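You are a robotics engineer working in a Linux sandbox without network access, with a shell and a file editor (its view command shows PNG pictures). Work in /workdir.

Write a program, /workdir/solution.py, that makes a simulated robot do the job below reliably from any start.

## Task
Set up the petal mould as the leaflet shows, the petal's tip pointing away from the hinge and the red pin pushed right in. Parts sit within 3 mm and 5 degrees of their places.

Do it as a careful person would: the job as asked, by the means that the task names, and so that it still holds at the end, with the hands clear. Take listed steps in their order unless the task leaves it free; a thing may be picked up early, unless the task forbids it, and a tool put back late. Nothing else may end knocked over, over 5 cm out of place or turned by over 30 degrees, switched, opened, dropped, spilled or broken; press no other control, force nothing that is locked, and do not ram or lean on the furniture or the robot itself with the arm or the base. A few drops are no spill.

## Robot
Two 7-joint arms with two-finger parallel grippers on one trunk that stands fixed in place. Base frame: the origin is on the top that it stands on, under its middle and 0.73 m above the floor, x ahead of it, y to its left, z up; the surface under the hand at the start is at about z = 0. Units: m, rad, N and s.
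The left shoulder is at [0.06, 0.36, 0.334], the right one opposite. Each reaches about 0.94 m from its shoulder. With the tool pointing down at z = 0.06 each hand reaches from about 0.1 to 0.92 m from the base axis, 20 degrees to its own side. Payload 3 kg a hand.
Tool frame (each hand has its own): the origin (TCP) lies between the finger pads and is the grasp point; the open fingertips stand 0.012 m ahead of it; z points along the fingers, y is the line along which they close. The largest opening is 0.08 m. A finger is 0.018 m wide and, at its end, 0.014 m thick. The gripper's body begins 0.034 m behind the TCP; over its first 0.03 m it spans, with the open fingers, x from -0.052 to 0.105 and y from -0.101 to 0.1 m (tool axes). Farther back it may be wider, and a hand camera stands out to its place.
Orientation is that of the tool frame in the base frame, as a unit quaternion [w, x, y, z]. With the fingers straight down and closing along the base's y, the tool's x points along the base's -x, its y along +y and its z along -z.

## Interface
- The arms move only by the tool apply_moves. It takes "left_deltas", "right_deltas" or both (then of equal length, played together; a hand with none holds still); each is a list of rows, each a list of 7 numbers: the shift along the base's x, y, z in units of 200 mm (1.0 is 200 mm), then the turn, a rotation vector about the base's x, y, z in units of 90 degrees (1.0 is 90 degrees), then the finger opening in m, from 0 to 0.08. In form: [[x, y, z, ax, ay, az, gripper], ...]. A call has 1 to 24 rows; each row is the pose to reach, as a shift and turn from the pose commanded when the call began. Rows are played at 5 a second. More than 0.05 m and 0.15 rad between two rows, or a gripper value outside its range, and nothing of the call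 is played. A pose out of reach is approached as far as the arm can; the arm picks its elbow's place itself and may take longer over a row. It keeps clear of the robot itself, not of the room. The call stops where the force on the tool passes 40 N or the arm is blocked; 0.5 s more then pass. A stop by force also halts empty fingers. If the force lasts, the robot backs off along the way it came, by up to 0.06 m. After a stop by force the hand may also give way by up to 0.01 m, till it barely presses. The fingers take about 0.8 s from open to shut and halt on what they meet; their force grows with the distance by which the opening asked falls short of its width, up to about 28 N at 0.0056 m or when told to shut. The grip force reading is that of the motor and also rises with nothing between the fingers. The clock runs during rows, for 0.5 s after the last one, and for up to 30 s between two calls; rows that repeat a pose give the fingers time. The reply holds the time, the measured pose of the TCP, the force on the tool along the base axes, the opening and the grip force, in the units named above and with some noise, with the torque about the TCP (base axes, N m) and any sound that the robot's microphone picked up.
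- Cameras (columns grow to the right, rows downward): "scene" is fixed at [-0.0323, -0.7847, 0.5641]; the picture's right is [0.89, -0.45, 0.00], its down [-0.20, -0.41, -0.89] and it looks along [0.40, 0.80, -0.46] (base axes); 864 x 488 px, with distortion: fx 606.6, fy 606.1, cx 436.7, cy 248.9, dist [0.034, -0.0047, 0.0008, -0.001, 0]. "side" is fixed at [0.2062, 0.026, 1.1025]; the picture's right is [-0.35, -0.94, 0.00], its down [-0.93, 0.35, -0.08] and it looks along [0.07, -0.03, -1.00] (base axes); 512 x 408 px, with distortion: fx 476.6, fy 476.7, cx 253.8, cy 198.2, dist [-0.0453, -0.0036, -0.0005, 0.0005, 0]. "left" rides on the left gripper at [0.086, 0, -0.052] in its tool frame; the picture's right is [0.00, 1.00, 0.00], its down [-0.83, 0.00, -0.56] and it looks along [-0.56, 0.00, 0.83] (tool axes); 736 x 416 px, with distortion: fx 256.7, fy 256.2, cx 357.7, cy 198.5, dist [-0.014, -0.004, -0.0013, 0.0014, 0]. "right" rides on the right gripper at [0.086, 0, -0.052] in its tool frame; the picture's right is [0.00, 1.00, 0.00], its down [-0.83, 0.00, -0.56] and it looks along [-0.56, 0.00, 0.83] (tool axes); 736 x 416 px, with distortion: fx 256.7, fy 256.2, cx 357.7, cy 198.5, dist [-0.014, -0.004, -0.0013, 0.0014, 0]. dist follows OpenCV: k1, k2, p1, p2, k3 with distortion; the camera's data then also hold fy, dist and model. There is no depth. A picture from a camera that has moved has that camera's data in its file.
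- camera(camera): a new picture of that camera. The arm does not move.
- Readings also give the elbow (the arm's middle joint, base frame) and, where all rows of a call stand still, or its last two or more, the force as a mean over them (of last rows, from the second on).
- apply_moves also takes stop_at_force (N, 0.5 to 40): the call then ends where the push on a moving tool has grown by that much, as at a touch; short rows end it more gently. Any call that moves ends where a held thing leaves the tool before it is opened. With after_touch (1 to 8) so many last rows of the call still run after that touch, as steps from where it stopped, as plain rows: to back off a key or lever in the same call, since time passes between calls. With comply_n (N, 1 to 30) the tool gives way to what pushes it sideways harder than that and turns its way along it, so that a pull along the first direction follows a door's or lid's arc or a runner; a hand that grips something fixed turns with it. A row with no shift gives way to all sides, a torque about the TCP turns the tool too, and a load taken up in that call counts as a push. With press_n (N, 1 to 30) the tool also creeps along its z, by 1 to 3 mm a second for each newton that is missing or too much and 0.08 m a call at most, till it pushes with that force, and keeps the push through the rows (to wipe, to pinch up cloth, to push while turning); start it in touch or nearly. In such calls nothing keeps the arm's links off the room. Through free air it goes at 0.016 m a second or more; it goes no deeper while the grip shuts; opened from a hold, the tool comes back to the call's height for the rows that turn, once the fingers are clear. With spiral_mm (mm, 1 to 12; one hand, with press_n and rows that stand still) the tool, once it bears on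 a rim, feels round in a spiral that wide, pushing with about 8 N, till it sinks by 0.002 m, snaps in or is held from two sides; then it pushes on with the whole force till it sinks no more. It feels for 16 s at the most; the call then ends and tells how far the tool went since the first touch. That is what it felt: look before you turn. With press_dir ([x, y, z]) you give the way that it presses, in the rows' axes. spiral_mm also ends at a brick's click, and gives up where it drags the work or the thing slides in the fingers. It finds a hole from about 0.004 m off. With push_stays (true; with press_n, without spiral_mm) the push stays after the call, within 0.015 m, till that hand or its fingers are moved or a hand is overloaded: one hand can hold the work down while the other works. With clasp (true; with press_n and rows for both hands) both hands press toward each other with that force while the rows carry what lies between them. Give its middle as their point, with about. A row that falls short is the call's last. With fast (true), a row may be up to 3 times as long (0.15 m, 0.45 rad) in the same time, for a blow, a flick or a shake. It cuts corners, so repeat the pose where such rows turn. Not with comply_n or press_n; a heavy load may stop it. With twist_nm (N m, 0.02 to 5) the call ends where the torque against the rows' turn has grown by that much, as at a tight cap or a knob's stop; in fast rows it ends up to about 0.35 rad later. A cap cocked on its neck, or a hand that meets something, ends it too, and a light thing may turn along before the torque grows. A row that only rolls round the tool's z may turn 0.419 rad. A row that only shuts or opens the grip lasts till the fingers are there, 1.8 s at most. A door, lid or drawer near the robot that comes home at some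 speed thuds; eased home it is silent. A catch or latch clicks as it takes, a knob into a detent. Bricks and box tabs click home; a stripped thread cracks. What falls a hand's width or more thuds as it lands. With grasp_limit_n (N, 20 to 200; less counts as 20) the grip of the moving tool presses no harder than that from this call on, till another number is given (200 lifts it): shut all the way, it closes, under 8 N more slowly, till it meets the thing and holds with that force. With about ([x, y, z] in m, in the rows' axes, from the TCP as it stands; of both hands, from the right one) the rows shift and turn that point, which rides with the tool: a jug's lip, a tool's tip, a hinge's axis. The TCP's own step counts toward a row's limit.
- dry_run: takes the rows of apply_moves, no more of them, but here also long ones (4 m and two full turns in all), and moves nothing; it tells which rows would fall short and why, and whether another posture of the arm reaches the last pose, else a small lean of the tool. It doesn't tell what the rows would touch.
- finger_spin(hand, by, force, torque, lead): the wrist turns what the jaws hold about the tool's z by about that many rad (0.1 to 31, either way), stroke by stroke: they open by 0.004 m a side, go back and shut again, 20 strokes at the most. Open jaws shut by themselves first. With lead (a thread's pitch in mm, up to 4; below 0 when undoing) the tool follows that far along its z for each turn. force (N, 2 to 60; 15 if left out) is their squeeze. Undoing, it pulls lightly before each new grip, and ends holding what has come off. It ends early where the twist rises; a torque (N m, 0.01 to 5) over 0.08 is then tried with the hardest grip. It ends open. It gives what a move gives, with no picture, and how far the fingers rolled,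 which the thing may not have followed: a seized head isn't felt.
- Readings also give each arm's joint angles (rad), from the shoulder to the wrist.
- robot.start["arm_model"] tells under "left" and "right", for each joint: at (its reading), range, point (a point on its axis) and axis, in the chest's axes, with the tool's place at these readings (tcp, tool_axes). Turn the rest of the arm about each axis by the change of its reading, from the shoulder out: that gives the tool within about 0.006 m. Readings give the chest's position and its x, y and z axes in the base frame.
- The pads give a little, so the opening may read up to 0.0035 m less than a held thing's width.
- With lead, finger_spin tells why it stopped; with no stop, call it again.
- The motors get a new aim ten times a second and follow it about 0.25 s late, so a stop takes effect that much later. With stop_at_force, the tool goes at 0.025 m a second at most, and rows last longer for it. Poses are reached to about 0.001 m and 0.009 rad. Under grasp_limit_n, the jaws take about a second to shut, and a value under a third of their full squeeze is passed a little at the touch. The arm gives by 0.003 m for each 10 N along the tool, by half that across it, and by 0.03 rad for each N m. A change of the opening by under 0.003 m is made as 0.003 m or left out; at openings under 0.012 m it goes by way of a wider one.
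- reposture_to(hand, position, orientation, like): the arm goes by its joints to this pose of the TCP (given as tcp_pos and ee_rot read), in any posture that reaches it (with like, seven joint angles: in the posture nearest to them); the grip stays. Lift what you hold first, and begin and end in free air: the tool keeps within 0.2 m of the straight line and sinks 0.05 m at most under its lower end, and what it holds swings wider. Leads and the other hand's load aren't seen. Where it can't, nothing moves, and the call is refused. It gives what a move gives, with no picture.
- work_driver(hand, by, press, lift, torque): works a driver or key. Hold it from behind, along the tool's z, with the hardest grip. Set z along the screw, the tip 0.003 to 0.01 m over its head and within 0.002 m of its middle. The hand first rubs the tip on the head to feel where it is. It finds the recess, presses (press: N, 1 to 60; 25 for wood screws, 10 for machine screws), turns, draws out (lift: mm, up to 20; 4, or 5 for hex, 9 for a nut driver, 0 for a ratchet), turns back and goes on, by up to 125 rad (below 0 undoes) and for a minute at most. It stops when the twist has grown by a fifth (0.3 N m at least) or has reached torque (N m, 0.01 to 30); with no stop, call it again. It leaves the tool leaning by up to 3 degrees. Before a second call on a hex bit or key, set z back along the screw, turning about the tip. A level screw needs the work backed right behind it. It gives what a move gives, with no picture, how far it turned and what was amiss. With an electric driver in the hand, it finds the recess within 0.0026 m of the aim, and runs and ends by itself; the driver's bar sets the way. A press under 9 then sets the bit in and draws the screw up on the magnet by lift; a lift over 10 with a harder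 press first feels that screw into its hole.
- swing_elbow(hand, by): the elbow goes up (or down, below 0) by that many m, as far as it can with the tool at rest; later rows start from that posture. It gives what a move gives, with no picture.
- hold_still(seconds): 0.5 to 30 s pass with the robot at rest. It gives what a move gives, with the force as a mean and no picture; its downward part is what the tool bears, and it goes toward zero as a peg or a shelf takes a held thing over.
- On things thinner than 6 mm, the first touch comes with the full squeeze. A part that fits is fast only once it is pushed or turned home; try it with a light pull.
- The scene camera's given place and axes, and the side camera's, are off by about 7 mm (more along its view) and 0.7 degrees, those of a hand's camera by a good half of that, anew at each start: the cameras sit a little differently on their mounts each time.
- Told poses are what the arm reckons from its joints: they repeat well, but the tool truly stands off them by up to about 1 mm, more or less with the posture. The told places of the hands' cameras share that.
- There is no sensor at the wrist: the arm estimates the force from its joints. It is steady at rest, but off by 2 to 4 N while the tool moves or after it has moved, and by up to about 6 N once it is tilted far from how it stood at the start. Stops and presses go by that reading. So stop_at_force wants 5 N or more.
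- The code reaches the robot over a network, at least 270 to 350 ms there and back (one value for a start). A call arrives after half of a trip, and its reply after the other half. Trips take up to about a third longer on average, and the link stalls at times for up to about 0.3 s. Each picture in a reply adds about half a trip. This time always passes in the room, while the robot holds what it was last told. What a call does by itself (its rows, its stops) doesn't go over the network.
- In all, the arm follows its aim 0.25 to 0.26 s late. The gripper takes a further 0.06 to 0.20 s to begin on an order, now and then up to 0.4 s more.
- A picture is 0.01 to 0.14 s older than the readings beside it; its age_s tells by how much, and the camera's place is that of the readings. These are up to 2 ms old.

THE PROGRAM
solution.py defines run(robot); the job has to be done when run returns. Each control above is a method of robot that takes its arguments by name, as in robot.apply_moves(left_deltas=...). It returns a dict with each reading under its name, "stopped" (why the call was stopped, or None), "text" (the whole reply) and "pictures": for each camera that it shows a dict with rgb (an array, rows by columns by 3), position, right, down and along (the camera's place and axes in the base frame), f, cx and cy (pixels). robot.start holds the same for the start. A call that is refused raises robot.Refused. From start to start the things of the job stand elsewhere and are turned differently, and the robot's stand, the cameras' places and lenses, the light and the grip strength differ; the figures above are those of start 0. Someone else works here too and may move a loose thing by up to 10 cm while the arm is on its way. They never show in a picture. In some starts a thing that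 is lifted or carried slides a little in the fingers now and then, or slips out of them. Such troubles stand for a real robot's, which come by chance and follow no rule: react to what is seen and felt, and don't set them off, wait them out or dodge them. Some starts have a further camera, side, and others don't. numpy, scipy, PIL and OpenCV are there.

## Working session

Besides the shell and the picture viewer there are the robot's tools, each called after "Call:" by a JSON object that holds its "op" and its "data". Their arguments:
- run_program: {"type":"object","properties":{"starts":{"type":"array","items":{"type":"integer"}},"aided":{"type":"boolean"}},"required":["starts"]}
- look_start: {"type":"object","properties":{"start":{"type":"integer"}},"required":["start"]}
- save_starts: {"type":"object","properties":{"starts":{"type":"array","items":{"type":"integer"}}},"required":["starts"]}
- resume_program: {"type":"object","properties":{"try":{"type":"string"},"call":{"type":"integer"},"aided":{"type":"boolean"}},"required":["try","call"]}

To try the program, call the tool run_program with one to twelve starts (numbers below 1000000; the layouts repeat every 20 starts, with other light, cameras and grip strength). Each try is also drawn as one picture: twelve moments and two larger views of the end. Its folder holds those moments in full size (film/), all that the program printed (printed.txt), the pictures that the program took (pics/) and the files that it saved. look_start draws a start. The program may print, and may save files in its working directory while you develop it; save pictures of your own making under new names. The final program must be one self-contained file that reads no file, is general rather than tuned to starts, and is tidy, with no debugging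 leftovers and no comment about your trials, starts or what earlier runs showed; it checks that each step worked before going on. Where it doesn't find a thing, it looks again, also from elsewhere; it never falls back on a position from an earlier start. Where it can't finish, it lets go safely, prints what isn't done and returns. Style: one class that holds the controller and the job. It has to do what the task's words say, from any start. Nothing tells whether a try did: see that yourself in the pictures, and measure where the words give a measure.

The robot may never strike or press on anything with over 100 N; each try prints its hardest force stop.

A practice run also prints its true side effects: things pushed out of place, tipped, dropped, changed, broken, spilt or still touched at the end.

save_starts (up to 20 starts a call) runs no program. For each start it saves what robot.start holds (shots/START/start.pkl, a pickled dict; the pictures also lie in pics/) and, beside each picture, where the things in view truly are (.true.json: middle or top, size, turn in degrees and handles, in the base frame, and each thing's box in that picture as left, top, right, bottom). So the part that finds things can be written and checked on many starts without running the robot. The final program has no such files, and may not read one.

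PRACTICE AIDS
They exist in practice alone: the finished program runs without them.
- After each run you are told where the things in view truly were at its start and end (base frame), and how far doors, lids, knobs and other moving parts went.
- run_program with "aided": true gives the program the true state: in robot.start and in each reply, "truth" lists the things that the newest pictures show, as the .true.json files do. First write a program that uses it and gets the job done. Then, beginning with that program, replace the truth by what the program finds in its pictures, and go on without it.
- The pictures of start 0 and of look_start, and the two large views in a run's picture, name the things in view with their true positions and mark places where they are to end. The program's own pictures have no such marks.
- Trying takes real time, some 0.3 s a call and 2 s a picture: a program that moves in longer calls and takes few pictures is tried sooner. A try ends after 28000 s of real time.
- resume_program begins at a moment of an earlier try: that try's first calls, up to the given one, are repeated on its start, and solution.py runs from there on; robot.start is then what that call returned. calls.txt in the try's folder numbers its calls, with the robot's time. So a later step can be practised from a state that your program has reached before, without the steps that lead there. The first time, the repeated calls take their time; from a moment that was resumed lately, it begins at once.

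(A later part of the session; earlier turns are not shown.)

```bash
cd /workdir && sed -n 1,560p src/c_job.py
```

```text
# ---------------------------------------------------------------- the parts' seats and grips

SIDES = {"left": 1, "right": -1}
OTHER = {"left": "right", "right": "left"}
OPEN = 0.08
NEARBY = 0.08       # a loose part nearer than this to another may be in its way
AT_STATION = (0.3, -0.55, -0.3, 2.6, -0.15, 1.2, 0.1)      # joint angles that keep the elbow tucked in
WRIST = np.array([0, 0, -0.207])                            # in the tool's frame
WALLS = block((730, 750, -700, 620, 0, 400), (-200, 750, 600, 620, 0, 400))      # y from the work's middle


def grips(width, tips, headings, shifts, leans=(0,), aside=0, cost=0.0):
    """Tool poses in a part's frame, each with its width and cost. The first of the tips and shifts is the best.

    tips: heights of the fingers' lowest corner. shifts: along the part, towards the camera's side.
    """
    found = []
    for tip, heading, shift, lean in product(tips, headings, shifts, leans):
        height = tip + 12 * np.cos(lean * DEG) + 9.5 * abs(np.sin(lean * DEG))
        grip = yawed(heading * DEG) @ tool_pose(np.array([shift, aside, height]) * MM, 0, lean * DEG)
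        awkward = 0.02 * abs(tip - tips[0]) + 0.01 * abs(shift - shifts[0]) + 0.02 * abs(lean)
        found.append(SimpleNamespace(pose=grip, width=width * MM, rough=False, cost=cost + awkward))
    return found


def seat(place, way_out, holds, spare_holds=(), presses=(), spins=(0,), yaw=0.0):
    """A part's place on the base, the move that frees it of its guides, and how it can be held.

    spare_holds: grips that only serve to move it aside. presses: the fingertips on its top, to drag it by.
    spins: turns about the vertical that leave it as it is.
    """
    return SimpleNamespace(pose=yawed(yaw, np.array(place) * MM), way_out=np.array(way_out) * MM, grips=holds,
                           all_grips=[*holds, *spare_holds], presses=presses,
                           spins=[yawed(spin * DEG) for spin in spins])


def presses_on(top, across=(0,), roll=0, axis=0):
    """The fingertips set on the face of a part that is on top after a roll about its X axis, raised by `axis`."""
    found = grips(30, (top,), (90, 270), across, (0, 20, -20))
    for press in found:
        press.pose = pose((0, 0, axis * MM), (-roll * DEG, 0, 0)) @ press.pose
    return found


ROUND, ENDS, ALONG = range(0, 360, 15), (0, 180), (0, 14, -14, 26, -26)
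SHALLOW = grips(56, (2,), ENDS, ALONG, cost=0.4)            # on the board, these keep the hand over the guides
OFF_CENTRE = grips(56, (0.8, 2), ENDS, (40, -40), cost=0.5)
SEATS = {
    "grid": seat((5, 0, 20), (0, 0, 30), grips(56, (-2.5, 0.8), ENDS, ALONG, (0, 10)) + SHALLOW,
                 OFF_CENTRE, presses_on(8), ENDS),
    "sieve": seat((5, 0, 28), (0, 0, 22), grips(56, (0.8,), ENDS, ALONG + (-30,)) + SHALLOW,
                  OFF_CENTRE, presses_on(6), ENDS),
    "deckle": seat((5, 0, 34), (0, 0, 16), grips(56, (4,), ENDS, ALONG, (0, 10)),
                   grips(56, (4,), ENDS, (0, 20, -20, 45, -45), (0, -10), cost=0.5)
                   + grips(6.5, (4,), ENDS, (0,), aside=24.8, cost=1)
                   + grips(6.5, (4,), ENDS, (0,), aside=-24.8, cost=1)
                   + grips(14.4, (4,), (90,), (0,), aside=62.8, cost=1.3)
                   + grips(14.4, (4,), (270,), (0,), aside=-62.8, cost=1.3), presses_on(20, (24, -24))),
    "plunger": seat((5, 0, 34), (0, 0, 26), grips(18, (29,), ROUND, (0,), (0, 10))),
    "lever": seat((-7.6, 0, 82), (0, 0, 32), grips(16, (3,), ENDS, (38, 50, 26), (0, 10)),
                  grips(16, (3,), ENDS, (0, -25, 55, -55, 75, -75), cost=0.3),
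                  presses_on(20) + presses_on(8, roll=90, axis=10) + presses_on(8, roll=-90, axis=10)),
    "pin": seat((-99.7, -4.5, 92), (0, -50, 0), grips(18, (-8,), (0,), (-25.5,)),
                grips(18, (-8,), (180,), (24,), cost=0.5), yaw=np.pi / 2),
    "weight": seat((85.4, 0, 101.3), (0, 0, 30), grips(44, (4,), ROUND, (0,)), spins=ROUND),
}
SUPPORTS = block((-51, -39, -17, 17, -10, 0), (39, 51, -17, 17, -10, 0))
STANDS = {"grid": SUPPORTS, "sieve": SUPPORTS, "pin": block((-12, 25, -9, 9, -18, 3))}
LEVER_HOLE, LEVER_PEG = np.array([-92, 0, 10]) * MM, np.array([93, 0, 42]) * MM


def grounded(shape, attitude):
    """A part's pose, from its upright place on the board, in which it touches the board in an attitude."""
    return raised(attitude, shape.sparse[:, 2].min() - lowest(shape.sparse, attitude))


def resting(shape, grip, width):
    """The most upright pose, from its place on the board, in which a gripped part can be set down."""
    upward, fingers = -grip[:3, 2], hand_model(round(width, 2)).sparse
    turn = unit(np.cross(upward, (0, 0, 1))) * np.arccos(np.clip(upward[2], -1, 1))
    for share in np.linspace(0, 1, 15):
        slant = grounded(shape, pose(turn=share * turn))
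        if tilt_of(slant @ grip) > 122 * DEG and lowest(fingers, slant @ grip) > shape.sparse[:, 2].min() - 3 * MM:
            break
    return slant


def pinched(points, normals, x, tips):
    """Where fingers at an x, with their tips at a z, would close on the points: (middle, width, bite), or None."""
    zone = (np.abs(points[:, 0] - x) < 8 * MM) & (points[:, 2] < tips)
    points, normals, contacts = points[zone], normals[zone], []
    for side in (1, -1):
        touching = side * points[:, 1] > (side * points[:, 1]).max() - 0.6 * MM
        facing = ((side * normals[..., 1] > 0.8) & (np.abs(normals[..., 0]) < 0.25)).any(1)
        on_pad = points[touching & facing & (points[:, 2] > tips - 0.021)]
        if not len(on_pad):
            return None
        contacts.append(np.r_[on_pad[:, :2].mean(0), on_pad[:, 2].min()])
    along, width, deeper = contacts[0] - contacts[1]
    bite = tips - max(contacts[0][2], contacts[1][2])
    if 5 * MM < width < 0.07 and np.hypot(along, deeper) < 3 * MM + 0.2 * width and bite > 2.5 * MM:
        return (contacts[0][1] + contacts[1][1]) / 2, width, bite
    return None


def tumbled(shape, frame):
    """True if a part that is let go in this pose may not come to rest upright."""
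    return tilt_of(frame) > 0.7 * np.arctan2(shape.points[:, 1].max(), shape.points[:, 2].mean())


def rough_grips(shape, lying):
    """Grips worked out from its shape for a part that lies awkwardly. They only serve to move it aside."""
    level_axes = [np.arctan2(axis[1], axis[0]) for axis in lying[:3, :3].T if abs(axis[2]) < 0.7]
    found = []
    for turn, lean in product(range(0, 360, 30), (0, 20, -20, 40, -40)):
        frame = inverse(lying) @ tool_pose(carried(lying, shape.points.mean(0)), level_axes[0] + turn * DEG, lean * DEG)
        points = carried(inverse(frame), shape.points)
        normals = np.stack([shape.face1, shape.face2], axis=1) @ frame[:3, :3]
        for x in np.arange(points[:, 0].min() + 3 * MM, points[:, 0].max(), 7 * MM):
            top = points[np.abs(points[:, 0] - x) < 8 * MM, 2].min()
            for tips in top + np.array((4, 6, 9, 13, 17, 21, 26, 32)) * MM:
                if pinch := pinched(points, normals, x, tips):
                    y, width, bite = pinch
                    grip = frame @ pose((x, y, tips - 12 * MM))
                    cost = 10 * abs(x) + 0.012 * abs(lean) + 0.15 * max(0, 8 - bite / MM)
                    found.append(SimpleNamespace(pose=grip, width=width, rough=True, cost=cost))
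    return found


def righting(shape, lying, hands):
    """The ways to take a part by which it can be set down upright."""
    holds = rough_grips(shape, lying)
    return any_hand([grip for grip in holds if not tumbled(shape, resting(shape, grip.pose, grip.width))], hands)


def backing(grip):
    """The tool's move, in its own axes, that takes the open fingers off a part."""
    return pose((0, 0, -0.04)) if grip.rough else inverse(grip.pose) @ raised(grip.pose, 0.04)


def any_hand(holds, hands):
    """The ways to take a part by one of the grips with one of the hands."""
    ways = [SimpleNamespace(hand=hand, grip=grip, merit=-grip.cost, spot=None, drag=None)
            for hand, grip in product(hands, holds)]
    return sorted(ways, key=lambda way: -way.merit)


# ---------------------------------------------------------------- the arms' reach

def wrist(hand, tool):
    """The camera's heading counted through the wrist's range, and the turn left to the range's nearer end."""
    middle = np.arctan2(tool[1, 3] - 0.36 * SIDES[hand], tool[0, 3] - 0.06) + (180 - 45 * SIDES[hand]) * DEG
    off = wrapped(yaw_of(tool) - middle)
    return middle + off, 164 * DEG - abs(off)


def ease(hand, tool):
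    """How comfortably an arm takes a pose: below 0 if it can't, 1 at the most.

    A wrist that is bent backwards, or far to one side, would make the elbow swing out.
    """
    *reach, height = carried(tool, WRIST) - (0.06, 0.36 * SIDES[hand], 0.334)
    radius, outward_lean = np.linalg.norm(reach), -tool[:2, 2] @ unit(reach)
    bend, side_lean = radius + 3 * height + 1.3 * outward_lean, abs(tool[:2, 2] @ unit((reach[1], -reach[0])))
    return min(1.0, (wrist(hand, tool)[1] - 6 * DEG) / (25 * DEG), (radius - 0.29) / 0.02, (0.76 - radius) / 0.2,
               (bend + 0.3) / 0.15, (0.45 - side_lean) / 0.15)


def tween(hand, a, b, shares):
    """Poses between two tool poses, turning the way that the wrist allows."""
    headings = np.array([wrist(hand, end)[0] for end in (a, b)])
    tilts = np.array([turn_of(end @ inverse(tool_pose((0, 0, 0), heading))) for heading, end in zip(headings, (a, b))])
    places = np.array([a[:3, 3], b[:3, 3]])
    return [pose(mix @ places, mix @ tilts) @ tool_pose((0, 0, 0), mix @ headings) for mix in np.c_[1 - shares, shares]]


def steps_between(hand, a, b, stride, turn):
    angle = max(abs(wrist(hand, b)[0] - wrist(hand, a)[0]), apart(a, b)[1])
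    return max(1, int(np.ceil(max(apart(a, b)[0] / stride, angle / turn))))


def at_least(frame, height):
    return raised(frame, max(0.0, height - frame[2, 3]))


def show(frame):  #dev
    return str(np.round(np.r_[frame[:3, 3] / MM, turn_of(frame) / DEG], 1).tolist())  #dev


def grade(r):  #dev
    return f"rank {r.rank:.2f} e {r.edges:.2f} c {r.colour:.2f} s {r.share:.2f}"  #dev


class PetalMould:
    """Drives both arms through the leaflet's steps."""

    def __init__(self, robot):
        self.robot, self.reply = robot, robot.start
        self.aimed = {hand: self.tool(hand) for hand in SIDES}
        self.opening = dict.fromkeys(SIDES, OPEN)
        self.mount = dict.fromkeys(SIDES, np.eye(4))
        self.blue = dict.fromkeys(SIDES)    # the board's colour as each hand's camera shows it
        self.middle = 0.03          # y of the work's middle
        self.board = None           # the board's least and greatest x and y
        self.where = {}             # poses of the things that lie about
        self.seated = {}            # poses on the base of the parts that are in place
        self.stands = {}            # what the raised parts rest on
        self.held = None            # the part in the fingers: name, hand, pose in the tool, where it lay
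        self.tried = []             # the parts that have been gone for, each with the way to hold it
        self.studies = 0            # how often a part without a way to take it has been looked at
        self.logfile = open("log.txt", "w", buffering=1)  #dev
        self.count = 0  #dev
        self.shots = []  #dev

    def log(self, *words):  #dev
        print(f"[{self.count} {self.reply['clock']:.0f}s]", *words, file=self.logfile)  #dev

    def shot(self, view, *items):  #dev
        import pickle  #dev
        self.shots.append((view.number, view.camera, view.opening, items, view.tool))  #dev
        pickle.dump(self.shots, open("shots.pkl", "wb"))  #dev

    def save_state(self):  #dev
        import pickle  #dev
        pickle.dump({k: getattr(self, k) for k in "aimed opening mount blue middle board where seated stands count".split()}, open(f"state{self.count}.pkl", "wb"))  #dev
        self.log("state saved")  #dev

    # ------------------------------------------------------------ moving

    def tool(self, hand):
        frame = pose(self.reply[hand + "_tcp_pos"])
        frame[:3, :3] = Rotation.from_quat(np.roll(self.reply[hand + "_ee_rot"], -1)).as_matrix()
        return frame

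    def width(self, hand):
        return self.reply[hand + "_gripper_width"]

    def play(self, hand, poses, **options):
        """Plays tool poses as one call. True if nothing stopped it."""
        start = self.aimed[hand]
        rows = [np.r_[(goal[:3, 3] - start[:3, 3]) / 0.2, turn_of(goal @ inverse(start)) / (np.pi / 2),
                      self.opening[hand]].tolist() for goal in poses]
        dropped = DROPS and self.held and not options and self.drop_now(hand, rows)  #dev
        self.reply = self.robot.apply_moves(**{hand + "_deltas": rows}, **options)
        if dropped:  #dev
            self.reply["stopped"] = "dropped on purpose, left the tool"  #dev
        self.count += 1  #dev
        self.log("  move", hand, len(rows), show(self.tool(hand)), "err", show(pose(self.tool(hand)[:3, 3] - poses[-1][:3, 3], turn_of(self.tool(hand) @ inverse(poses[-1])))), "F", self.reply[hand + "_force"], "w", self.reply[hand + "_gripper_width"], "q", np.round(self.reply[hand + "_joint angles"], 2).tolist(), "elbow", np.round(np.array(self.reply[hand + "_elbow"]) * 1000).astype(int).tolist(), ";", self.reply["stopped"] or "")  #dev
        for line in self.reply["text"].split("\n"):  #dev
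            if not line.startswith(("clock", "left_", "right_", "chest", "stopped", "left joints", "right joints", "hardest press", "stops so far", "head pan")):  #dev
                self.log("   TEXT", line[:300])  #dev
        arrived = not self.reply["stopped"] and near(self.tool(hand), poses[-1], 3 * MM, 2 * DEG)
        self.aimed[hand] = poses[-1] if arrived else self.tool(hand)
        return not self.reply["stopped"]

    def elbow_room(self, hand):
        return box_distance(WALLS, np.array([self.reply[hand + "_elbow"]]) * (1, 1, 0) - (0, self.middle, 0))

    def glide(self, hand, goal, **options):
        """A straight move that starts and ends gently. True if it got there.

        While the elbow drifts towards a wall, the move goes in short pieces and the elbow is swung back.
        """
        pieces = np.inf
        while pieces > 1:
            if self.elbow_room(hand) < 0.17:
                self.reply = self.robot.swing_elbow(hand=hand, by=0.1)
                self.count += 1  #dev
                self.log("NOTE swung", hand, self.reply[hand + "_elbow"])  #dev
            drifting = self.elbow_room(hand) < 0.16 + 0.12 * abs(self.reply[hand + "_joint angles"][2])
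            steps = steps_between(hand, self.aimed[hand], goal, 0.032, 0.12)
            pieces = steps if drifting else -(-steps // 21)
            rise = np.arange(1, -(-steps // pieces) + 3)
            shares = np.cumsum(np.minimum(np.minimum(rise, rise[::-1]), 3))
            poses = tween(hand, self.aimed[hand], goal, np.r_[shares / shares[-1], 1] / pieces)
< truncated lines 278-291 >
...s to a pose by the joints, from a safe height. That undoes the elbow's drift. True if it got there."""
        if self.aimed[hand][2, 3] < 0.2 and not self.glide(hand, at_least(self.aimed[hand], 0.21)):
            return False
        try:
            self.reply = self.robot.reposture_to(
                hand=hand, position=tool[:3, 3].tolist(), like=list(like),
                orientation=np.roll(Rotation.from_matrix(tool[:3, :3]).as_quat(), 1).tolist())
        except self.robot.Refused as refusal:  #dev
            self.log("reposture refused", refusal)  #dev
        #final except self.robot.Refused:
            return False
        self.aimed[hand] = self.tool(hand)
        self.count += 1  #dev
        self.log("  reposture", hand, show(inverse(tool) @ self.tool(hand)), "q", np.round(self.reply[hand + "_joint angles"], 2).tolist(), ";", self.reply["stopped"] or "")  #dev
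        for line in self.reply["text"].split("\n"):  #dev
            if "leant" in line or "heard" in line:  #dev
                self.log("   TEXT", line[:300])  #dev
        return near(self.tool(hand), tool, 5 * MM, 2 * DEG)

    def things(self, *without):
        """(shape, pose) of all that is known to lie about or to sit on the base."""
        poses = {**self.where, **{name: self.where["base"] @ on for name, on in self.seated.items()}}
        return [(SHAPES[name], frame) for name, frame in poses.items() if name not in without]

    def obstacles(self, *without):
        """The things, their stands and the walls; a part that is left out takes the stand under it along."""
        stands = [stand for name, stand in self.stands.items()
                  if not (name in without and name in self.where and near(stand[1], self.where[name], 0.01, np.inf))]
        return self.things(*without) + stands + [(WALLS, pose((0, self.middle, 0)))]

    def headroom(self, points, frame):
        """Least height of posed points over the board, or over the table beside it."""
        points, (low, high) = carried(frame, points), self.board
        on_board = ((points[:, :2] > low - 8 * MM) & (points[:, :2] < high + 8 * MM)).all(1)
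        return (points[:, 2] - BOARD * on_board).min()

    def is_free(self, hand, stops, margin):
        """True if the arm can go through the stops, and the hand and its load keep a margin from all things."""
        obstacles = self.obstacles() + [(hand_model(OPEN), self.tool(OTHER[hand]))]
        riders = [(hand_model(round(self.width(hand), 2)), np.eye(4))]
        if self.held:
            riders.append((SHAPES[self.held.name], self.held.pose))
        least_ease = min(0.0, ease(hand, self.aimed[hand])) - 0.4
        for a, b in zip(stops, stops[1:]):
            for tool in tween(hand, a, b, np.linspace(0, 1, steps_between(hand, a, b, 0.015, 0.12) + 1)):
                if ease(hand, tool) < least_ease or any(
                        clearance(shape, tool @ on, obstacles, margin) < margin for shape, on in riders):
                    return False
        return True

    def travel(self, hand, goal):
        """Up, across and down to a pose, by the lowest way that is free. True if it got there."""
        q, other = self.reply[hand + "_joint angles"], OTHER[hand]
        if abs(q[2]) > 1.2 and tilt_of(self.aimed[hand]) > 155 * DEG and apart(self.aimed[hand], goal)[0] > 0.15:
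            self.log("NOTE elbow", hand, q)  #dev
            self.glide(hand, at_least(self.aimed[hand], 0.24))
            self.reposture(hand, self.aimed[hand], (q[0] + q[2], q[1] * np.cos(q[2]), 0, q[3], 0, q[5], q[6]))
        if clearance(hand_model(OPEN), raised(goal, 0.09), [(hand_model(OPEN), self.tool(other))]) < 0.025:
            self.glide(other, at_least(self.aimed[other], 0.27))
            self.glide(other, pose((0, 0.14 * SIDES[other], 0)) @ self.station(other))
        start, margin = self.aimed[hand], 0.012 if self.held else 0.02
        if not self.is_free(hand, [goal, raised(goal, 0.09)], 0.002):
            self.log("no way down", hand, show(goal))  #dev
            return False
        for height in np.arange(min(start[2, 3], goal[2, 3]), 0.36, 0.015):
            a, b = at_least(start, height), at_least(goal, height)
            halfway = tween(hand, a, b, np.array([0.5]))[0]
            for stops in ([a, b], [a, pose((0.38 - halfway[0, 3], 0, 0)) @ halfway, b]):
                if self.is_free(hand, stops, margin):
                    return all(near(self.aimed[hand], stop, MM, DEG / 2) or self.glide(hand, stop)
                               for stop in stops + [goal])
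        self.log("no way", hand, show(goal))  #dev
        return False

    def drop_now(self, hand, rows):  #dev
        if not hasattr(self, "rng"):  #dev
            self.rng, self.dropped = np.random.default_rng(int(abs(self.mount["left"][0, 3]) * 1e7)), {}  #dev
        held = self.held  #dev
        if not hasattr(held, "left"):  #dev
            held.left = np.inf if self.dropped.get(held.name) or self.rng.random() > DROPS else 0.02 + self.rng.exponential(0.12)  #dev
        last = np.zeros(3)  #dev
        for i, row in enumerate(rows):  #dev
            held.left -= 0.2 * np.linalg.norm(np.array(row[:3]) - last)  #dev
            last = np.array(row[:3])  #dev
            if held.left < 0:  #dev
                held.left, self.dropped[held.name], self.opening[hand] = np.inf, 1, round(min(OPEN, held.width + 0.012), 3)  #dev
                rows[:] = rows[:min(i + 2, 21)]  #dev
                rows += [list(rows[-1]) for _ in range(3)]  #dev
                for later in rows[min(i, len(rows) - 4):]:  #dev
                    later[6] = self.opening[hand]  #dev
                self.log("NOTE dropping", held.name)  #dev
                return True  #dev
        return False  #dev

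    def station(self, hand):
        return tool_pose((0.38, self.middle + 0.31 * SIDES[hand], 0.28), np.pi, 15 * DEG)

    def park(self, hand):
        station = self.station(hand)
        if not near(self.aimed[hand], station, 5 * MM, 2 * DEG) and not self.reposture(hand, station, AT_STATION):
            self.travel(hand, station)
        if self.opening[hand] < OPEN:
            self.set_fingers(hand, OPEN)

    def withdraw(self):
        """Takes both hands to their stations, the one nearer to the other's side first."""
        for hand in sorted(SIDES, key=lambda hand: (self.aimed[hand][1, 3] - self.middle) * SIDES[hand]):
            self.park(hand)

    # ------------------------------------------------------------ seeing

    def look(self, hand):
        picture = self.robot.camera(camera=hand)["pictures"][hand]
        view = make_view(picture, self.tool(hand), self.width(hand), self.mount[hand], self.blue[hand])
        self.blue[hand] = view.board
        self.count += 1  #dev
        view.number, view.opening = self.count, self.width(hand)  #dev
        return view

    def spot(self, name, views, anywhere=False, together=False, least=FOUND):
        """Looks for a thing, near its last place or anywhere, and notes where it lies. True if it shows.

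        together: all the views show it, which tells how high it lies.
        """
        groups = [views] if together else [[view] for view in views]
        riders = {part: (SHAPES[part], on) for part, on in self.seated.items() if name == "base"}
        others, last = self.things(name, *riders), self.where.get(name)
        around = None if anywhere else last
        results = [result for group in groups for result in search(group, name, others, last, around, riders.values())]
        if name in SEATS and self.board is not None and all(result.rank < 0.58 for result in results):
            for group in groups:
                results += search_askew(group, name, others, around, self.where["base"])
        for r in best_first(results)[:1]:  #dev
            self.log("spot", name, r.view.number, show(r.pose), grade(r), "MOVED" if last is not None and not near(r.pose, last, 0.008, 3) else "")  #dev
            self.shot(r.view, (name, r.pose))  #dev
        if all(result.rank < least for result in results):
            return False
        self.where[name] = best_first(results)[0].pose
        return True

    def confirm(self, name, views):
        """True if a thing plainly shows where it was last seen."""
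        for view in views:
            seen = fit([view], SHAPES[name], self.where[name], SEATED * 2, self.things(name), spans=(3, 2, 1.5))
            if seen.rank > PLAIN and near(seen.pose, self.where[name], 3 * MM, 3 * DEG):
                return True
        return False

    def survey(self):
        """Takes both hands to their stations and finds all that still lies about.

        A part that doesn't show is forgotten, unless another has come to lie on it.
        """
        self.withdraw()
        views = [self.look(hand) for hand in SIDES]
        missing = [name for name in LOOKS if name not in self.seated
                   and not (name in self.where and (self.confirm(name, views) or self.spot(name, views)))]
        for name in missing:
            known_part = name in SEATS and name in self.where
            if known_part and any(gap < 3 * MM for gap in self.gaps(name).values()):
                self.spot(name, views, anywhere=True, least=PLAIN)
            elif not self.spot(name, views, anywhere=True) and known_part:
                del self.where[name]
        return views

    def gaps(self, name):
        """The gaps between a part and each of the other loose parts."""
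        others = [other for other in SEATS if other in self.where and other != name]
        return {other: self.gap(name, self.where[name], other) for other in others}

    def find(self, name):
        """Looks for a missing thing from further places. True if it is known where it lies."""
        viewpoints = ((0.33, 0.05, 0.22, 90), (0.42, 0.12, 0.22, 180), (0.40, 0.45, 0.28, 90), (0.38, 0.25, 0.2, 135))
        for (x, y, z, heading), (hand, side) in product(viewpoints, SIDES.items()):
            if name in self.where:
                break
            self.log("NOTE looking for", name)  #dev
            if self.travel(hand, tool_pose((x, self.middle + y * side, z), heading * side * DEG, 15 * DEG)):
                self.spot(name, [self.look(hand)], anywhere=True)
            self.withdraw()
        return name in self.where

    def calibrate_hand(self, hand):
        """Finds how a hand's camera sits on its mount, from three views of the base."""
        for _ in range(3):
            views = [self.look(hand)]
            x, y = self.where["base"][:2, 3]
            for goal in (tool_pose((x + 0.015, y, 0.17), np.pi, 10 * DEG),
                         tool_pose((x, y, 0.17), np.pi - SIDES[hand] * np.pi / 2)):
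                self.travel(hand, goal)
                views.append(self.look(hand))
            mount, base, quality = calibrate(views, flattened(self.where["base"], (0,)))
            self.log("calibrated", hand, show(mount), show(base), round(quality, 2))  #dev
            if quality > 0.68:
                self.mount[hand], self.where["base"] = mount, base
                return
            self.survey()
        raise RuntimeError(f"the {hand} camera could not be calibrated")

    def prepare(self):
        for hand in SIDES:
            self.glide(hand, at_least(pose((0.38 - self.aimed[hand][0, 3], 0, 0)) @ self.aimed[hand], 0.28))
        self.survey()
        if not self.find("base"):
            raise RuntimeError("the mould's base was not found")
        self.middle = self.where["base"][1, 3]
        for hand in SIDES:
            self.withdraw()
            self.calibrate_hand(hand)
        self.board = board_extent(self.survey())
        self.log("board", self.board)  #dev
        for name in LOOKS:
            self.find(name)
        self.stands = {name: (stand, self.where[name]) for name, stand in STANDS.items() if name in self.where}

    def see_base(self, view, slack=3.0):
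        """Measures the base anew, which may be `slack` mm off. True if enough of it shows where it was."""
        shape, others = SHAPES["base"], self.things("base")
        if self.held:
            others.append((SHAPES[self.held.name], view.tool @ self.held.pose))
        start, loose = flattened(self.where["base"], (0,)), slack_of((slack, slack, 0.3), (0.03, 0.03, slack / 3))
        result = fit([view], shape, start, loose, others)
        if result.edges < 0.76 and slack > 0.5:
            rivals = [fit([view], shape, pose(nudge) @ start, loose, others, (4, 3, 2, 1.5)) for nudge in NUDGES]
            result = max([result] + rivals, key=lambda rival: rival.edges + 0.04 * (rival is result))
        self.log("base", view.number, show(result.pose), grade(result))  #dev
        self.shot(view, ("base", result.pose))  #dev
        good = result.edges > 0.55 and result.share > 0.1
        if good:
            self.where["base"] = result.pose
        return good

    def see_lever(self, view):
        """Measures the hinged lever, which has a little play from side to side."""
        base, others = self.where["base"], self.things("lever") + [(SHAPES["weight"], view.tool @ self.held.pose)]
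        result = fit([view], SHAPES["lever"], base @ self.seated["lever"], slack_of((1, 0.5, 0.5), (0.1, 0.2, 1.5)),
                     others, pivot=pose(LEVER_HOLE))
        self.log("lever", view.number, show(inverse(self.goal("lever")) @ result.pose), grade(result))  #dev
        self.shot(view, ("lever", result.pose))  #dev
        if result.rank > FOUND:
            self.seated["lever"] = inverse(base) @ result.pose

    def see_held(self, view):
        """Measures how the part sits in the fingers. True if it shows there."""
        held = self.held
        result = fit_gripped(view, SHAPES[held.name], held.pose, self.things())
        seen = inverse(view.tool) @ result.pose
        self.log("held", view.number, "slid", show(seen @ inverse(held.pose)), grade(result))  #dev
        self.shot(view, (held.name, result.pose))  #dev
        if result.edges > 0.45:
            held.pose = seen
        return result.edges > 0.45

    # ------------------------------------------------------------ choosing a grip

    def merit(self, hand, tool, opening, *without, margin=0.003):
        """How good a place for a gripping hand this is: below 0 if it is none, 2 at the most."""
        to_walls = box_distance(WALLS, carried(tool, WRIST[None]) - (0, self.middle, 0)) - 0.15 * np.sin(tilt_of(tool))
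        on_own_side = (tool[1, 3] - self.middle) * SIDES[hand]
        comfort = min(ease(hand, tool), (on_own_side + 0.2) / 0.1, (to_walls - 0.07) / 0.03)
        if comfort < 0:
            return comfort
        shape = hand_model(round(min(opening, OPEN), 3))
        room = (clearance(shape, tool, self.obstacles(*without), margin + 0.009) - margin) / 0.009
        return room if room < 0 else room + comfort

    def goal(self, name):
        return self.where["base"] @ SEATS[name].pose

    def way_out(self, name):
```

```bash
cd /workdir && sed -n 561,1090p src/c_job.py
```

```text
        """The move, in the base's axes, that frees a part of its guides. The weight's peg goes with the lever."""
        if name != "weight":
            return SEATS[name].way_out
        astray = carried(self.seated["lever"], LEVER_PEG) - carried(SEATS["lever"].pose, LEVER_PEG)
        return SEATS[name].way_out + astray * (1, 1, 0)

    def off_seat(self, name, frame):
        """How far a pose is from the part's seat: along the way out, across it, and in angle."""
        offset = carried(inverse(self.where["base"]), frame[:3, 3]) - SEATS[name].pose[:3, 3]
        direction = unit(SEATS[name].way_out)
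        angle = min(apart(self.goal(name) @ spin, frame)[1] for spin in SEATS[name].spins)
        return offset @ direction, np.linalg.norm(np.cross(offset, direction)), angle

    def in_guides(self, name, frame):
        along, across, _ = self.off_seat(name, frame)
        return -5 * MM < along < np.linalg.norm(SEATS[name].way_out) - 5 * MM and across < 0.01

    def ways_in(self, name):
        """The ways to hold a part as it is put in its seat."""
        goal = self.where["base"] @ pose(3 * MM * unit(SEATS[name].way_out)) @ SEATS[name].pose
        ways, known = [], {}
        for hand, grip in product(SIDES, SEATS[name].grips):
            options = []
            for spin in SEATS[name].spins:
                tool = goal @ spin @ grip.pose
                key = (hand, (np.round(tool, 5) + 0.0).tobytes())
                if key not in known:
                    known[key] = self.merit(hand, tool, grip.width + 0.010, name, *self.seated)
                options.append((known[key], (inverse(self.where["base"]) @ tool)[0, 0], spin))
            merit, _, spin = max(options, key=lambda option: option[:2])
            if merit >= 0:
                ways.append(SimpleNamespace(hand=hand, grip=grip, spin=spin, merit=merit - grip.cost))
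        return sorted(ways, key=lambda way: -way.merit)

    def off_the_board(self, tool, opening):
        """A tool pose, raised as far as it takes to keep the fingertips clear of the board."""
        return raised(tool, max(0.0, 0.8 * MM - self.headroom(hand_model(opening).sparse, tool)))

    def best_pick(self, name, lying, ways):
        """The best of the ways to hold a part that can also take it where it lies, or None."""
        under = self.seated if self.in_guides(name, lying) else ()
        best, top = None, -np.inf
        for way, (spare, cost) in product(ways, ((0.016, 0.0), (0.008, 0.5))):
            if way.merit + 2 - cost <= top:
                continue
            opening = round(min(way.grip.width + spare, OPEN), 3)
            tool, leeway = self.off_the_board(lying @ way.grip.pose, opening), (1.5 if way.grip.rough else 2.5) * MM
            if tilt_of(tool) < 130 * DEG or not near(tool, lying @ way.grip.pose, leeway, np.inf):
                continue
            if way.grip.rough:
                merit = self.merit(way.hand, tool, opening, margin=0.5 * MM)
            else:
                merit = self.merit(way.hand, tool, opening, name, *under)
            total = way.merit + merit - cost - self.staleness(name, way)
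            if merit >= 0 and total > top and self.merit(way.hand, tool @ backing(way.grip), opening) >= 0:
                best, top = SimpleNamespace(**{**vars(way), "opening": opening, "merit": total}), total
        return best

    def staleness(self, name, way):
        """The cost of a way to take a part that has been tried more than once."""
        tries = sum((part, old.hand) == (name, way.hand) and near(old.grip.pose, way.grip.pose, 0.02, 15 * DEG)
                    for part, old in self.tried)
        return 0.5 * max(0, tries - 1)

    def on_board(self, points):
        return ((points[..., :2] > self.board[0]) & (points[..., :2] < self.board[1])).all()

    def free_spots(self, name, around):
        """Poses on the board with room about them, the nearest to a pose first."""
        shape = SHAPES[name]
        xs, ys = (np.arange(low, high, 0.02) for low, high in self.board.T)
        places = spots(xs, ys, (BOARD - shape.sparse[:, 2].min(),))
        for place in sorted(places, key=lambda place: np.linalg.norm(place - around[:3, 3])):
            for yaw in np.arange(0, 360, 30) * DEG:
                frame = yawed(yaw, place)
                if (self.on_board(carried(frame, 0.8 * shape.sparse))
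                        and clearance(shape, frame, self.things(name)) > 0.025
                        and clearance(shape, frame, self.stands.values()) > 0.008):
                    yield frame

    def gap(self, name, frame, other):
        return clearance(SHAPES[name], frame, [(SHAPES[other], self.where[other])], NEARBY)

    def way_aside(self, name, hands, away_from=None):
        """A way to carry a part to a spot from which it can be put in its seat, or None."""
        lying, ways_in = self.where[name], self.ways_in(name)
        picks = [self.best_pick(name, lying, [way]) for way in any_hand(SEATS[name].all_grips, hands)]
        picks = sorted(filter(None, picks), key=lambda way: -way.merit)
        best, top = None, -np.inf
        for frame in self.free_spots(name, lying) if picks and ways_in else ():
            cost = 5 * apart(frame, lying)[0]
            if picks[0].merit + 2 + ways_in[0].merit + 2 - cost < top + 0.5:
                break
            if away_from:
                gap = self.gap(name, frame, away_from)
                if gap < min(NEARBY, self.gap(name, lying, away_from) + 0.025):
                    continue
                cost += 30 * (NEARBY - gap)
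            later = self.best_pick(name, frame, ways_in)
            way = later and self.best_pick(name, frame, picks)
            if way and way.merit + later.merit - cost - 0.1 * apart(frame, lying)[1] > top:
                best, top = way, way.merit + later.merit - cost - 0.1 * apart(frame, lying)[1]
                best.spot = frame
        return best

    def slides(self, name):
        """The level moves that take a part further into nothing, the shortest first."""
        shape, lying, things = SHAPES[name], self.where[name], self.obstacles(name)

        def gaps(move):
            return np.array([clearance(shape, pose(move) @ lying, [thing], 3 * MM) for thing in things])

        least = gaps((0, 0, 0)) - MM
        directions = [yawed(yaw_of(lying) + heading * DEG)[:3, 0] for heading in range(0, 360, 30)]
        for distance in np.arange(0.01, 0.125, 0.01):
            directions = [direction for direction in directions if (gaps(distance * direction) >= least).all()]
            yield from (distance * direction for direction in directions)

    def way_to_drag(self, name, hands):
        """A way to draw a part over the board, by its top, to where it can be gripped, or None."""
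        shape, lying = SHAPES[name], self.where[name]
        presses = [way for way in any_hand(SEATS[name].presses, hands) if tilt_of(lying @ way.grip.pose) > 155 * DEG]
        if not presses or lowest(shape.sparse, lying) > BOARD + 6 * MM:
            return None
        if tumbled(shape, lying):
            level, holds = lying, righting(shape, lying, SIDES)[:40]
        else:
            level, holds = flattened(lying, (0,)), self.ways_in(name) + any_hand(SEATS[name].all_grips, SIDES)
        best, top = None, -np.inf
        for move in self.slides(name):
            spot = pose(move) @ level
            if not self.on_board(spot[:3, 3]) or clearance(shape, spot, self.obstacles(name)) < 0.006:
                continue
            later = self.best_pick(name, spot, holds)
            for way in presses if later else ():
                worth = later.merit - 15 * np.linalg.norm(move) + way.merit - self.staleness(name, way)
                if worth + 2 <= top:
                    continue
                tool = raised(lying @ way.grip.pose, 0.004)
                stops = [pose(share * move) @ tool for share in (0, 0.5, 1)]
                merit = min(self.merit(way.hand, stop, way.grip.width, name) for stop in stops)
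                if merit >= 0 and worth + merit > top:
                    best, top = SimpleNamespace(**{**vars(way), "opening": way.grip.width, "drag": move}), worth + merit
        return best

    def way_to_move(self, name, hands, away_from=None):
        """A way to bring a part to where it is easier to take: by one of its grips, by dragging, or by a rough grip."""
        shape, lying = SHAPES[name], self.where[name]
        if tumbled(shape, lying):
            way = self.best_pick(name, lying, righting(shape, lying, hands)) or self.way_to_drag(name, hands)
        else:
            way = (self.way_aside(name, hands, away_from) or self.way_to_drag(name, hands)
                   or self.best_pick(name, lying, righting(shape, lying, hands)))
        return way or self.best_pick(name, lying, any_hand(rough_grips(shape, lying), hands))

    def hinderers(self, name):
        """The fewest loose parts without which a part could be moved, or else all that lie near it."""
        where, gaps = self.where, self.gaps(name)
        neighbours = sorted((other for other in gaps if gaps[other] < NEARBY), key=gaps.get)
        for group in (group for count in (1, 2) for group in combinations(neighbours, count)):
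            self.where = {other: frame for other, frame in where.items() if other not in group}
            way = self.way_to_move(name, SIDES)
            self.where = where
            if way:
                return group
        return neighbours

    # ------------------------------------------------------------ handling a part

    def holds(self):
        return abs(self.width(self.held.hand) - self.held.width + 1.5 * MM) < 3.5 * MM

    def study(self, name, hand, heading):
        """Looks at a part twice from close above it. True if it shows."""
        if not near(self.aimed[OTHER[hand]], self.station(OTHER[hand]), 0.15, 30 * DEG):
            self.park(OTHER[hand])
        shape, lying = SHAPES[name], self.where[name]
        tool = tool_pose((*lying[:2, 3], carried(lying, shape.sparse)[:, 2].max()), heading, 10 * DEG)
        either_side = [tool @ pose((0, shift, 0)) for shift in (0.05, -0.05)]
        beside = max(either_side, key=lambda stop: ease(hand, stop) - stop[0, 3])
        views = [self.look(hand) for stop in (beside, tool) if self.travel(hand, self.over(hand, stop))]
        return bool(views) and self.spot(name, views, together=True)

    def approach(self, name, plan):
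        """Goes over a part and studies it. The way to take it from there, or None.

        plan: gives the best way to take the part as it now lies, with one of the given hands.
        """
        way = plan(SIDES)
        if way is None:
            above = self.where[name][:3, 3] + (0, 0, 0.12)
            sides = sorted(product(SIDES, np.arange(4) * np.pi / 2),
                           key=lambda side: -self.merit(side[0], tool_pose(above, side[1], 10 * DEG), OPEN))
            self.studies += 1
            self.log("NOTE study", name)  #dev
            self.study(name, *sides[self.studies % 3])
            return None
        for _ in range(3):
            hand, tool = way.hand, self.where[name] @ way.grip.pose
            self.tried.append((name, way))
            self.log("way", name, hand, show(way.grip.pose), way.opening, round(way.merit, 2), "ROUGH" * way.grip.rough)  #dev
            way = self.study(name, hand, yaw_of(tool)) and plan([hand])
            if not way:
                break
            if near(tool, self.where[name] @ way.grip.pose, 0.12, 70 * DEG):
                return way
        return None

    def over(self, hand, tool):
        """The lowest free pose that is well above a pose."""
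        tool = raised(tool, 0.075)
        while tool[2, 3] < 0.25 and not self.is_free(hand, [tool, tool], 0.015):
            tool = raised(tool, 0.01)
        return tool

    def drag(self, name, way):
        """Draws a part along under the fingertips."""
        hand, tool = way.hand, self.where[name] @ way.grip.pose
        self.log("NOTE drag", name, np.round(way.drag / MM))  #dev
        self.set_fingers(hand, way.opening)
        if not self.travel(hand, raised(tool, 0.03)):
            return
        touched = self.touch(hand, raised(tool, 0.007)) or self.touch(hand, raised(tool, -0.007))
        strokes = int(np.ceil(np.linalg.norm(way.drag) / 0.04)) if touched else 0
        for _ in range(strokes):
            shares = np.clip(np.linspace(-0.1, 1, 23), 0, 1) / strokes
            if not self.play(hand, [pose(share * way.drag) @ self.aimed[hand] for share in shares],
                             press_n=5, press_dir=[0, 0, -1]):
                break
            self.aimed[hand] = self.tool(hand)
        self.where[name] = pose((*(self.tool(hand) - tool)[:2, 3], 0)) @ self.where[name]
        self.glide(hand, raised(self.aimed[hand], 0.04))

    def pick(self, name, way):
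        """Grips and lifts a part. True if it is in the fingers."""
        hand, grip = way.hand, way.grip
        self.set_fingers(hand, way.opening)
        tool = self.off_the_board(self.where[name] @ grip.pose, way.opening)
        if not self.travel(hand, tool @ backing(grip)):
            return False
        self.glide(hand, tool, stop_at_force=8)
        view = self.look(hand)
        seen = fit([view], SHAPES[name], self.where[name], slack_of((2, 2, 1), (0.5, 0.5, 1)), self.things(name))
        self.log("check", view.number, show(inverse(self.where[name]) @ seen.pose), grade(seen))  #dev
        self.shot(view, (name, seen.pose))  #dev
        tool = self.off_the_board(seen.pose @ grip.pose, way.opening)
        if rank_in_shade(seen) > 0.45 and near(self.tool(hand), tool, 4 * MM, 4 * DEG):
            self.where[name] = seen.pose
            if not near(self.tool(hand), tool, 1.3 * MM, 1.5 * DEG):
                self.glide(hand, tool, stop_at_force=8)
            self.set_fingers(hand, 0.0)
            self.held = SimpleNamespace(name=name, hand=hand, grip=grip, width=self.width(hand) + 1.5 * MM,
                                        lay=seen.pose, pose=inverse(self.tool(hand)) @ seen.pose)
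            gripped = abs(self.held.width - grip.width) < (0.3 * grip.width if grip.rough else 3.5 * MM)
            clear = self.drawn_out() if self.in_guides(name, seen.pose) else raised(self.aimed[hand], 0.02)
            if gripped and self.glide(hand, clear) and self.holds():
                del self.where[name]
                return True
            self.held = None
            self.set_fingers(hand, way.opening)
        self.glide(hand, self.aimed[hand] @ backing(grip))
        return False

    def let_go(self):
        """Opens the fingers a little and takes them off the part."""
        held, self.held = self.held, None
        self.where[held.name] = self.tool(held.hand) @ held.pose
        self.set_fingers(held.hand, held.width + 0.010)
        self.glide(held.hand, self.aimed[held.hand] @ backing(held.grip))

    def put_down(self, frame):
        """Sets the held part down at a pose, or lets go if it has slipped. False if it is still in the fingers."""
        held, hand = self.held, self.held.hand
        room = self.merit(hand, frame @ inverse(held.pose), held.width + 0.008, held.name, margin=0)
        if self.holds() and room >= 0 and self.travel(hand, raised(frame, 0.025) @ inverse(held.pose)):
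            self.see_held(self.look(hand))
            tool = self.off_the_board(raised(frame, -1.5 * MM) @ inverse(held.pose), round(held.width, 3))
            if self.glide(hand, raised(tool, 0.02), stop_at_force=6):
                self.glide(hand, tool, stop_at_force=6)
        elif self.holds():
            return False
        self.let_go()
        return True

    def places_for(self, held):
        """Free poses on the board at which a held part can be set down, those handiest for its next grip first."""
        name, shape, now = held.name, SHAPES[held.name], self.tool(held.hand) @ held.pose
        slant, settled, ways = resting(shape, inverse(held.pose), held.width), np.eye(4), self.ways_in(name)
        if tumbled(shape, slant) and tumbled(shape, held.lay):
            slant = settled = grounded(shape, yawed(-yaw_of(held.lay)) @ pose(turn=turn_of(held.lay)))
            ways = righting(shape, held.lay, SIDES)[:40]

        def room(frame):
            return self.merit(held.hand, frame @ slant @ inverse(held.pose), held.width + 0.01, name)

        def next_grip(frame):
            return self.best_pick(name, frame @ settled, ways)

        def roomy():
            return (frame for frame in self.free_spots(name, now) if room(frame) >= 0)

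        handy = sorted(islice(filter(next_grip, roomy()), 80),
                       key=lambda frame: 5 * apart(frame, now)[0] - room(frame) - next_grip(frame).merit)
        return [frame @ slant for frame in handy or islice(roomy(), 20)]

    def put_aside(self):
        """Sets the held part down on a free spot, or else on what is right below it."""
        hand, places = self.held.hand, self.places_for(self.held)
        self.log("NOTE put aside", self.held.name, places and show(places[0]))  #dev
        if not any(self.put_down(place) for place in places[:20]):
            self.glide(hand, raised(self.aimed[hand], BOARD - self.aimed[hand][2, 3]), stop_at_force=6)
            self.let_go()

    def put_back(self):
        """Sets the held part down where it lay, if that was a steady place."""
        lay = self.held.lay
        if not self.holds():
            self.let_go()
        elif tilt_of(lay) > 8 * DEG or lay[2, 3] > BOARD + 0.02 or not self.put_down(lay):
            self.put_aside()

    def aim(self, spin, offset):
        """The tool's pose that puts the held part at an offset, in the base's axes, from its seat."""
        return self.where["base"] @ pose(offset) @ SEATS[self.held.name].pose @ spin @ inverse(self.held.pose)

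    def drawn_out(self):
        """The tool's pose that draws the held part straight back out of its guides."""
        name, hand = self.held.name, self.held.hand
        out, along = SEATS[name].way_out, self.off_seat(name, self.tool(hand) @ self.held.pose)[0]
        return pose(self.where["base"][:3, :3] @ (out - along * unit(out))) @ self.aimed[hand]

    def line_up(self, spin):
        """Measures the base from beside it, then brings the held part in front of its guides."""
        name, hand = self.held.name, self.held.hand
        beside = SEATS[name].way_out + ((0, -0.01, 0.03) if name == "pin" else (0, 0.075, 0.03))
        for _ in range(3):
            if not self.travel(hand, self.aim(spin, beside)):
                return False
            view = self.look(hand)
            if not self.see_held(view):
                return False
            if self.see_base(view):
                break
            self.spot("base", [self.look(either) for either in SIDES], anywhere=True)
        else:
            return False
        gap = 0.008 * unit(SEATS[name].way_out)
        if not self.travel(hand, self.aim(spin, self.way_out(name) + gap)):
            return False
        for _ in range(3):
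            view = self.look(hand)
            if not self.see_held(view):
                return False
            self.see_base(view, slack=0.4)
            if name == "weight":
                self.see_lever(view)
            out = self.way_out(name)
            self.log("off", show(inverse(self.aim(spin, out) @ self.held.pose) @ view.tool @ self.held.pose))  #dev
            steady = near(view.tool, self.aim(spin, out + gap), 2.5 * MM, 1.5 * DEG)
            if not self.glide(hand, self.aim(spin, out if steady else out + gap)):
                return False
            if steady:
                return True
        return False

    def insert(self, spin):
        """Puts the held part in its seat. True if it went all the way, or the pin through both cheeks."""
        name, hand = self.held.name, self.held.hand
        for _ in range(3):
            if not self.line_up(spin):
                return False
            overshoot = -(0.3 if name == "pin" else 1.2) * MM * unit(SEATS[name].way_out)
            self.glide(hand, self.aim(spin, overshoot), stop_at_force=8)
            if not self.holds():
                return False
            view = self.look(hand)
            if name != "pin":
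                self.see_held(view)
            self.see_base(view, slack=1.0)
            short = self.off_seat(name, view.tool @ self.held.pose)[0]
            self.log("short", np.round(np.array(self.off_seat(name, view.tool @ self.held.pose)) / (MM, MM, DEG), 1))  #dev
            if short < (10 if name == "pin" else 2) * MM:
                return True
            if not self.glide(hand, self.drawn_out()):
                return False
        return False

    def press_pin(self):
        """Pinches the pin home between its head and the far cheek, so that the loose base takes no push."""
        pinches = [tool_pose(np.array([-86.4, -10, 92]) * MM, heading * DEG) for heading in (-5, 175)]
        pinch, hand = max(product(pinches, SIDES), key=lambda way: min(ease(way[1], self.where["base"] @ way[0]), 0.3))
        self.withdraw()
        if not self.travel(hand, self.where["base"] @ raised(pinch, 0.06)) or not self.see_base(self.look(hand)):
            return hand
        self.glide(hand, self.where["base"] @ raised(pinch, 0.035))
        if self.glide(hand, self.where["base"] @ pinch, stop_at_force=8):
            self.set_fingers(hand, 0.0)
            self.play(hand, [self.aimed[hand]] * 3)
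            self.log("pinched", self.width(hand), self.reply[hand + "_grip_force"])  #dev
            self.set_fingers(hand, OPEN)
        self.glide(hand, raised(self.aimed[hand], 0.04))
        return hand

    def inspect(self, name, hand):
        """Looks at a part from above the mould. True if it sits in its seat."""
        heading = yaw_of(self.where["base"]) + (np.pi if hand == "left" else 0)
        height = max(0.135, self.goal(name)[2, 3] + 0.07)
        place = self.goal(name)[:3, 3] * (1, 1, 0) + (0, 0, height)
        if self.opening[hand] < OPEN:
            self.set_fingers(hand, OPEN)
        if not self.travel(hand, tool_pose(place, heading, 10 * DEG)):
            return False
        view = self.look(hand)
        if not self.see_base(view):
            return False
        shape, others = SHAPES[name], self.things(name)
        home = fit([view], shape, self.goal(name), SEATED, others, spans=(3, 2, 1.5))
        starts = [self.where[name] @ doubt for doubt in LOOKS[name].doubts]
        rivals = [fit([view], shape, start, slack_of((2, 2, 2), (1, 1, 2)), others) for start in starts]
        seen = max([home] + rivals, key=lambda result: result.rank + 0.03 * (result is home))
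        along, across, angle = self.off_seat(name, seen.pose)
        self.log("inspect", name, view.number, show(inverse(self.goal(name)) @ seen.pose), grade(seen), [round(r.rank, 2) for r in [home] + rivals])  #dev
        self.shot(view, (name, seen.pose))  #dev
        if seen.rank < FOUND:
            return False
        self.where[name] = seen.pose
        if name == "pin":
            sits = -3 * MM < along < 0.7 * MM and across < 4 * MM
        else:
            sits = -4 * MM < along < 2 * MM and across < 2.5 * MM and angle < (9 if name == "weight" else 3) * DEG
        if sits:
            self.seated[name] = inverse(self.where["base"]) @ self.where.pop(name)
        return sits

    def settle(self, name, hand):
        """Checks a part that is in its guides, and presses a proud pin home. True if it sits in its seat."""
        for _ in range(3):
            if not self.in_guides(name, self.where[name]) or self.inspect(name, hand):
                break
            along, across, _ = self.off_seat(name, self.where[name])
            if name != "pin" or along > 0.018 or across > 4 * MM:
                break
            hand = self.press_pin()
        return name in self.seated

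    # ------------------------------------------------------------ the job

    def move(self, name, plan):
        """Tries to bring a part to where it is easier to take. False if the plan has no way to."""
        if plan(SIDES) is None:
            return False
        way = self.approach(name, plan)
        if way and way.drag is not None:
            self.drag(name, way)
        elif way and self.pick(name, way):
            self.log("aside", name, way.spot is not None and show(way.spot))  #dev
            if way.spot is None or not self.put_down(way.spot):
                self.put_aside()
        return True

    def make_room(self, name):
        """Moves a part that can't be taken to its seat as it lies, or else what hinders that."""
        if not self.move(name, partial(self.way_to_move, name)):
            any(self.move(other, partial(self.way_to_move, other, away_from=name)) for other in self.hinderers(name))

    def bring(self, name, ways, first):
        """One attempt to take a part to its seat, or else to where it is easier to take."""
        def plan(hands):
            return self.best_pick(name, self.where[name], [way for way in ways if way.hand in hands])

        way = plan(SIDES)
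        if first and way and way.merit < ways[0].merit + 0.7 and self.move(name, partial(self.way_aside, name)):
            return
        way = self.approach(name, plan)
        if way is None:
            if plan(SIDES) is None:
                self.make_room(name)
        elif self.pick(name, way):
            if self.insert(way.spin):
                self.let_go()
                self.settle(name, way.hand)
            else:
                self.put_back()

    def fit_part(self, name):
        for attempt in range(24):
            self.save_state()  #dev
            if not self.find(name):
                raise RuntimeError(f"the {name} was not found")
            ways = self.ways_in(name)
            if not ways:
                self.make_room(min(self.gaps(name), default=name,
                                   key=lambda other: self.gap(name, self.goal(name), other)))
            elif not self.settle(name, ways[0].hand):
                self.bring(name, ways, first=attempt == 0)
            self.survey()
            if name in self.seated:
                return
        raise RuntimeError(f"the {name} could not be put in")

    def work(self):
        try:
            if RESUME:  #dev
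                import pickle  #dev
                vars(self).update(pickle.load(open(RESUME, "rb")))  #dev
                self.survey()  #dev
            else:  #dev
                self.prepare()  #dev
            #final self.prepare()
            for name in SEATS:
                if name not in self.seated:
                    self.fit_part(name)
        except RuntimeError as trouble:  #dev
        #final except Exception as trouble:
            print(f"Stopped: {trouble}. Not in place:", ", ".join(name for name in SEATS if name not in self.seated))
            if self.held:
                self.put_back()
            self.withdraw()


RESUME = None  #dev
DROPS = 0  #dev


def run(robot):
    PetalMould(robot).work()
```

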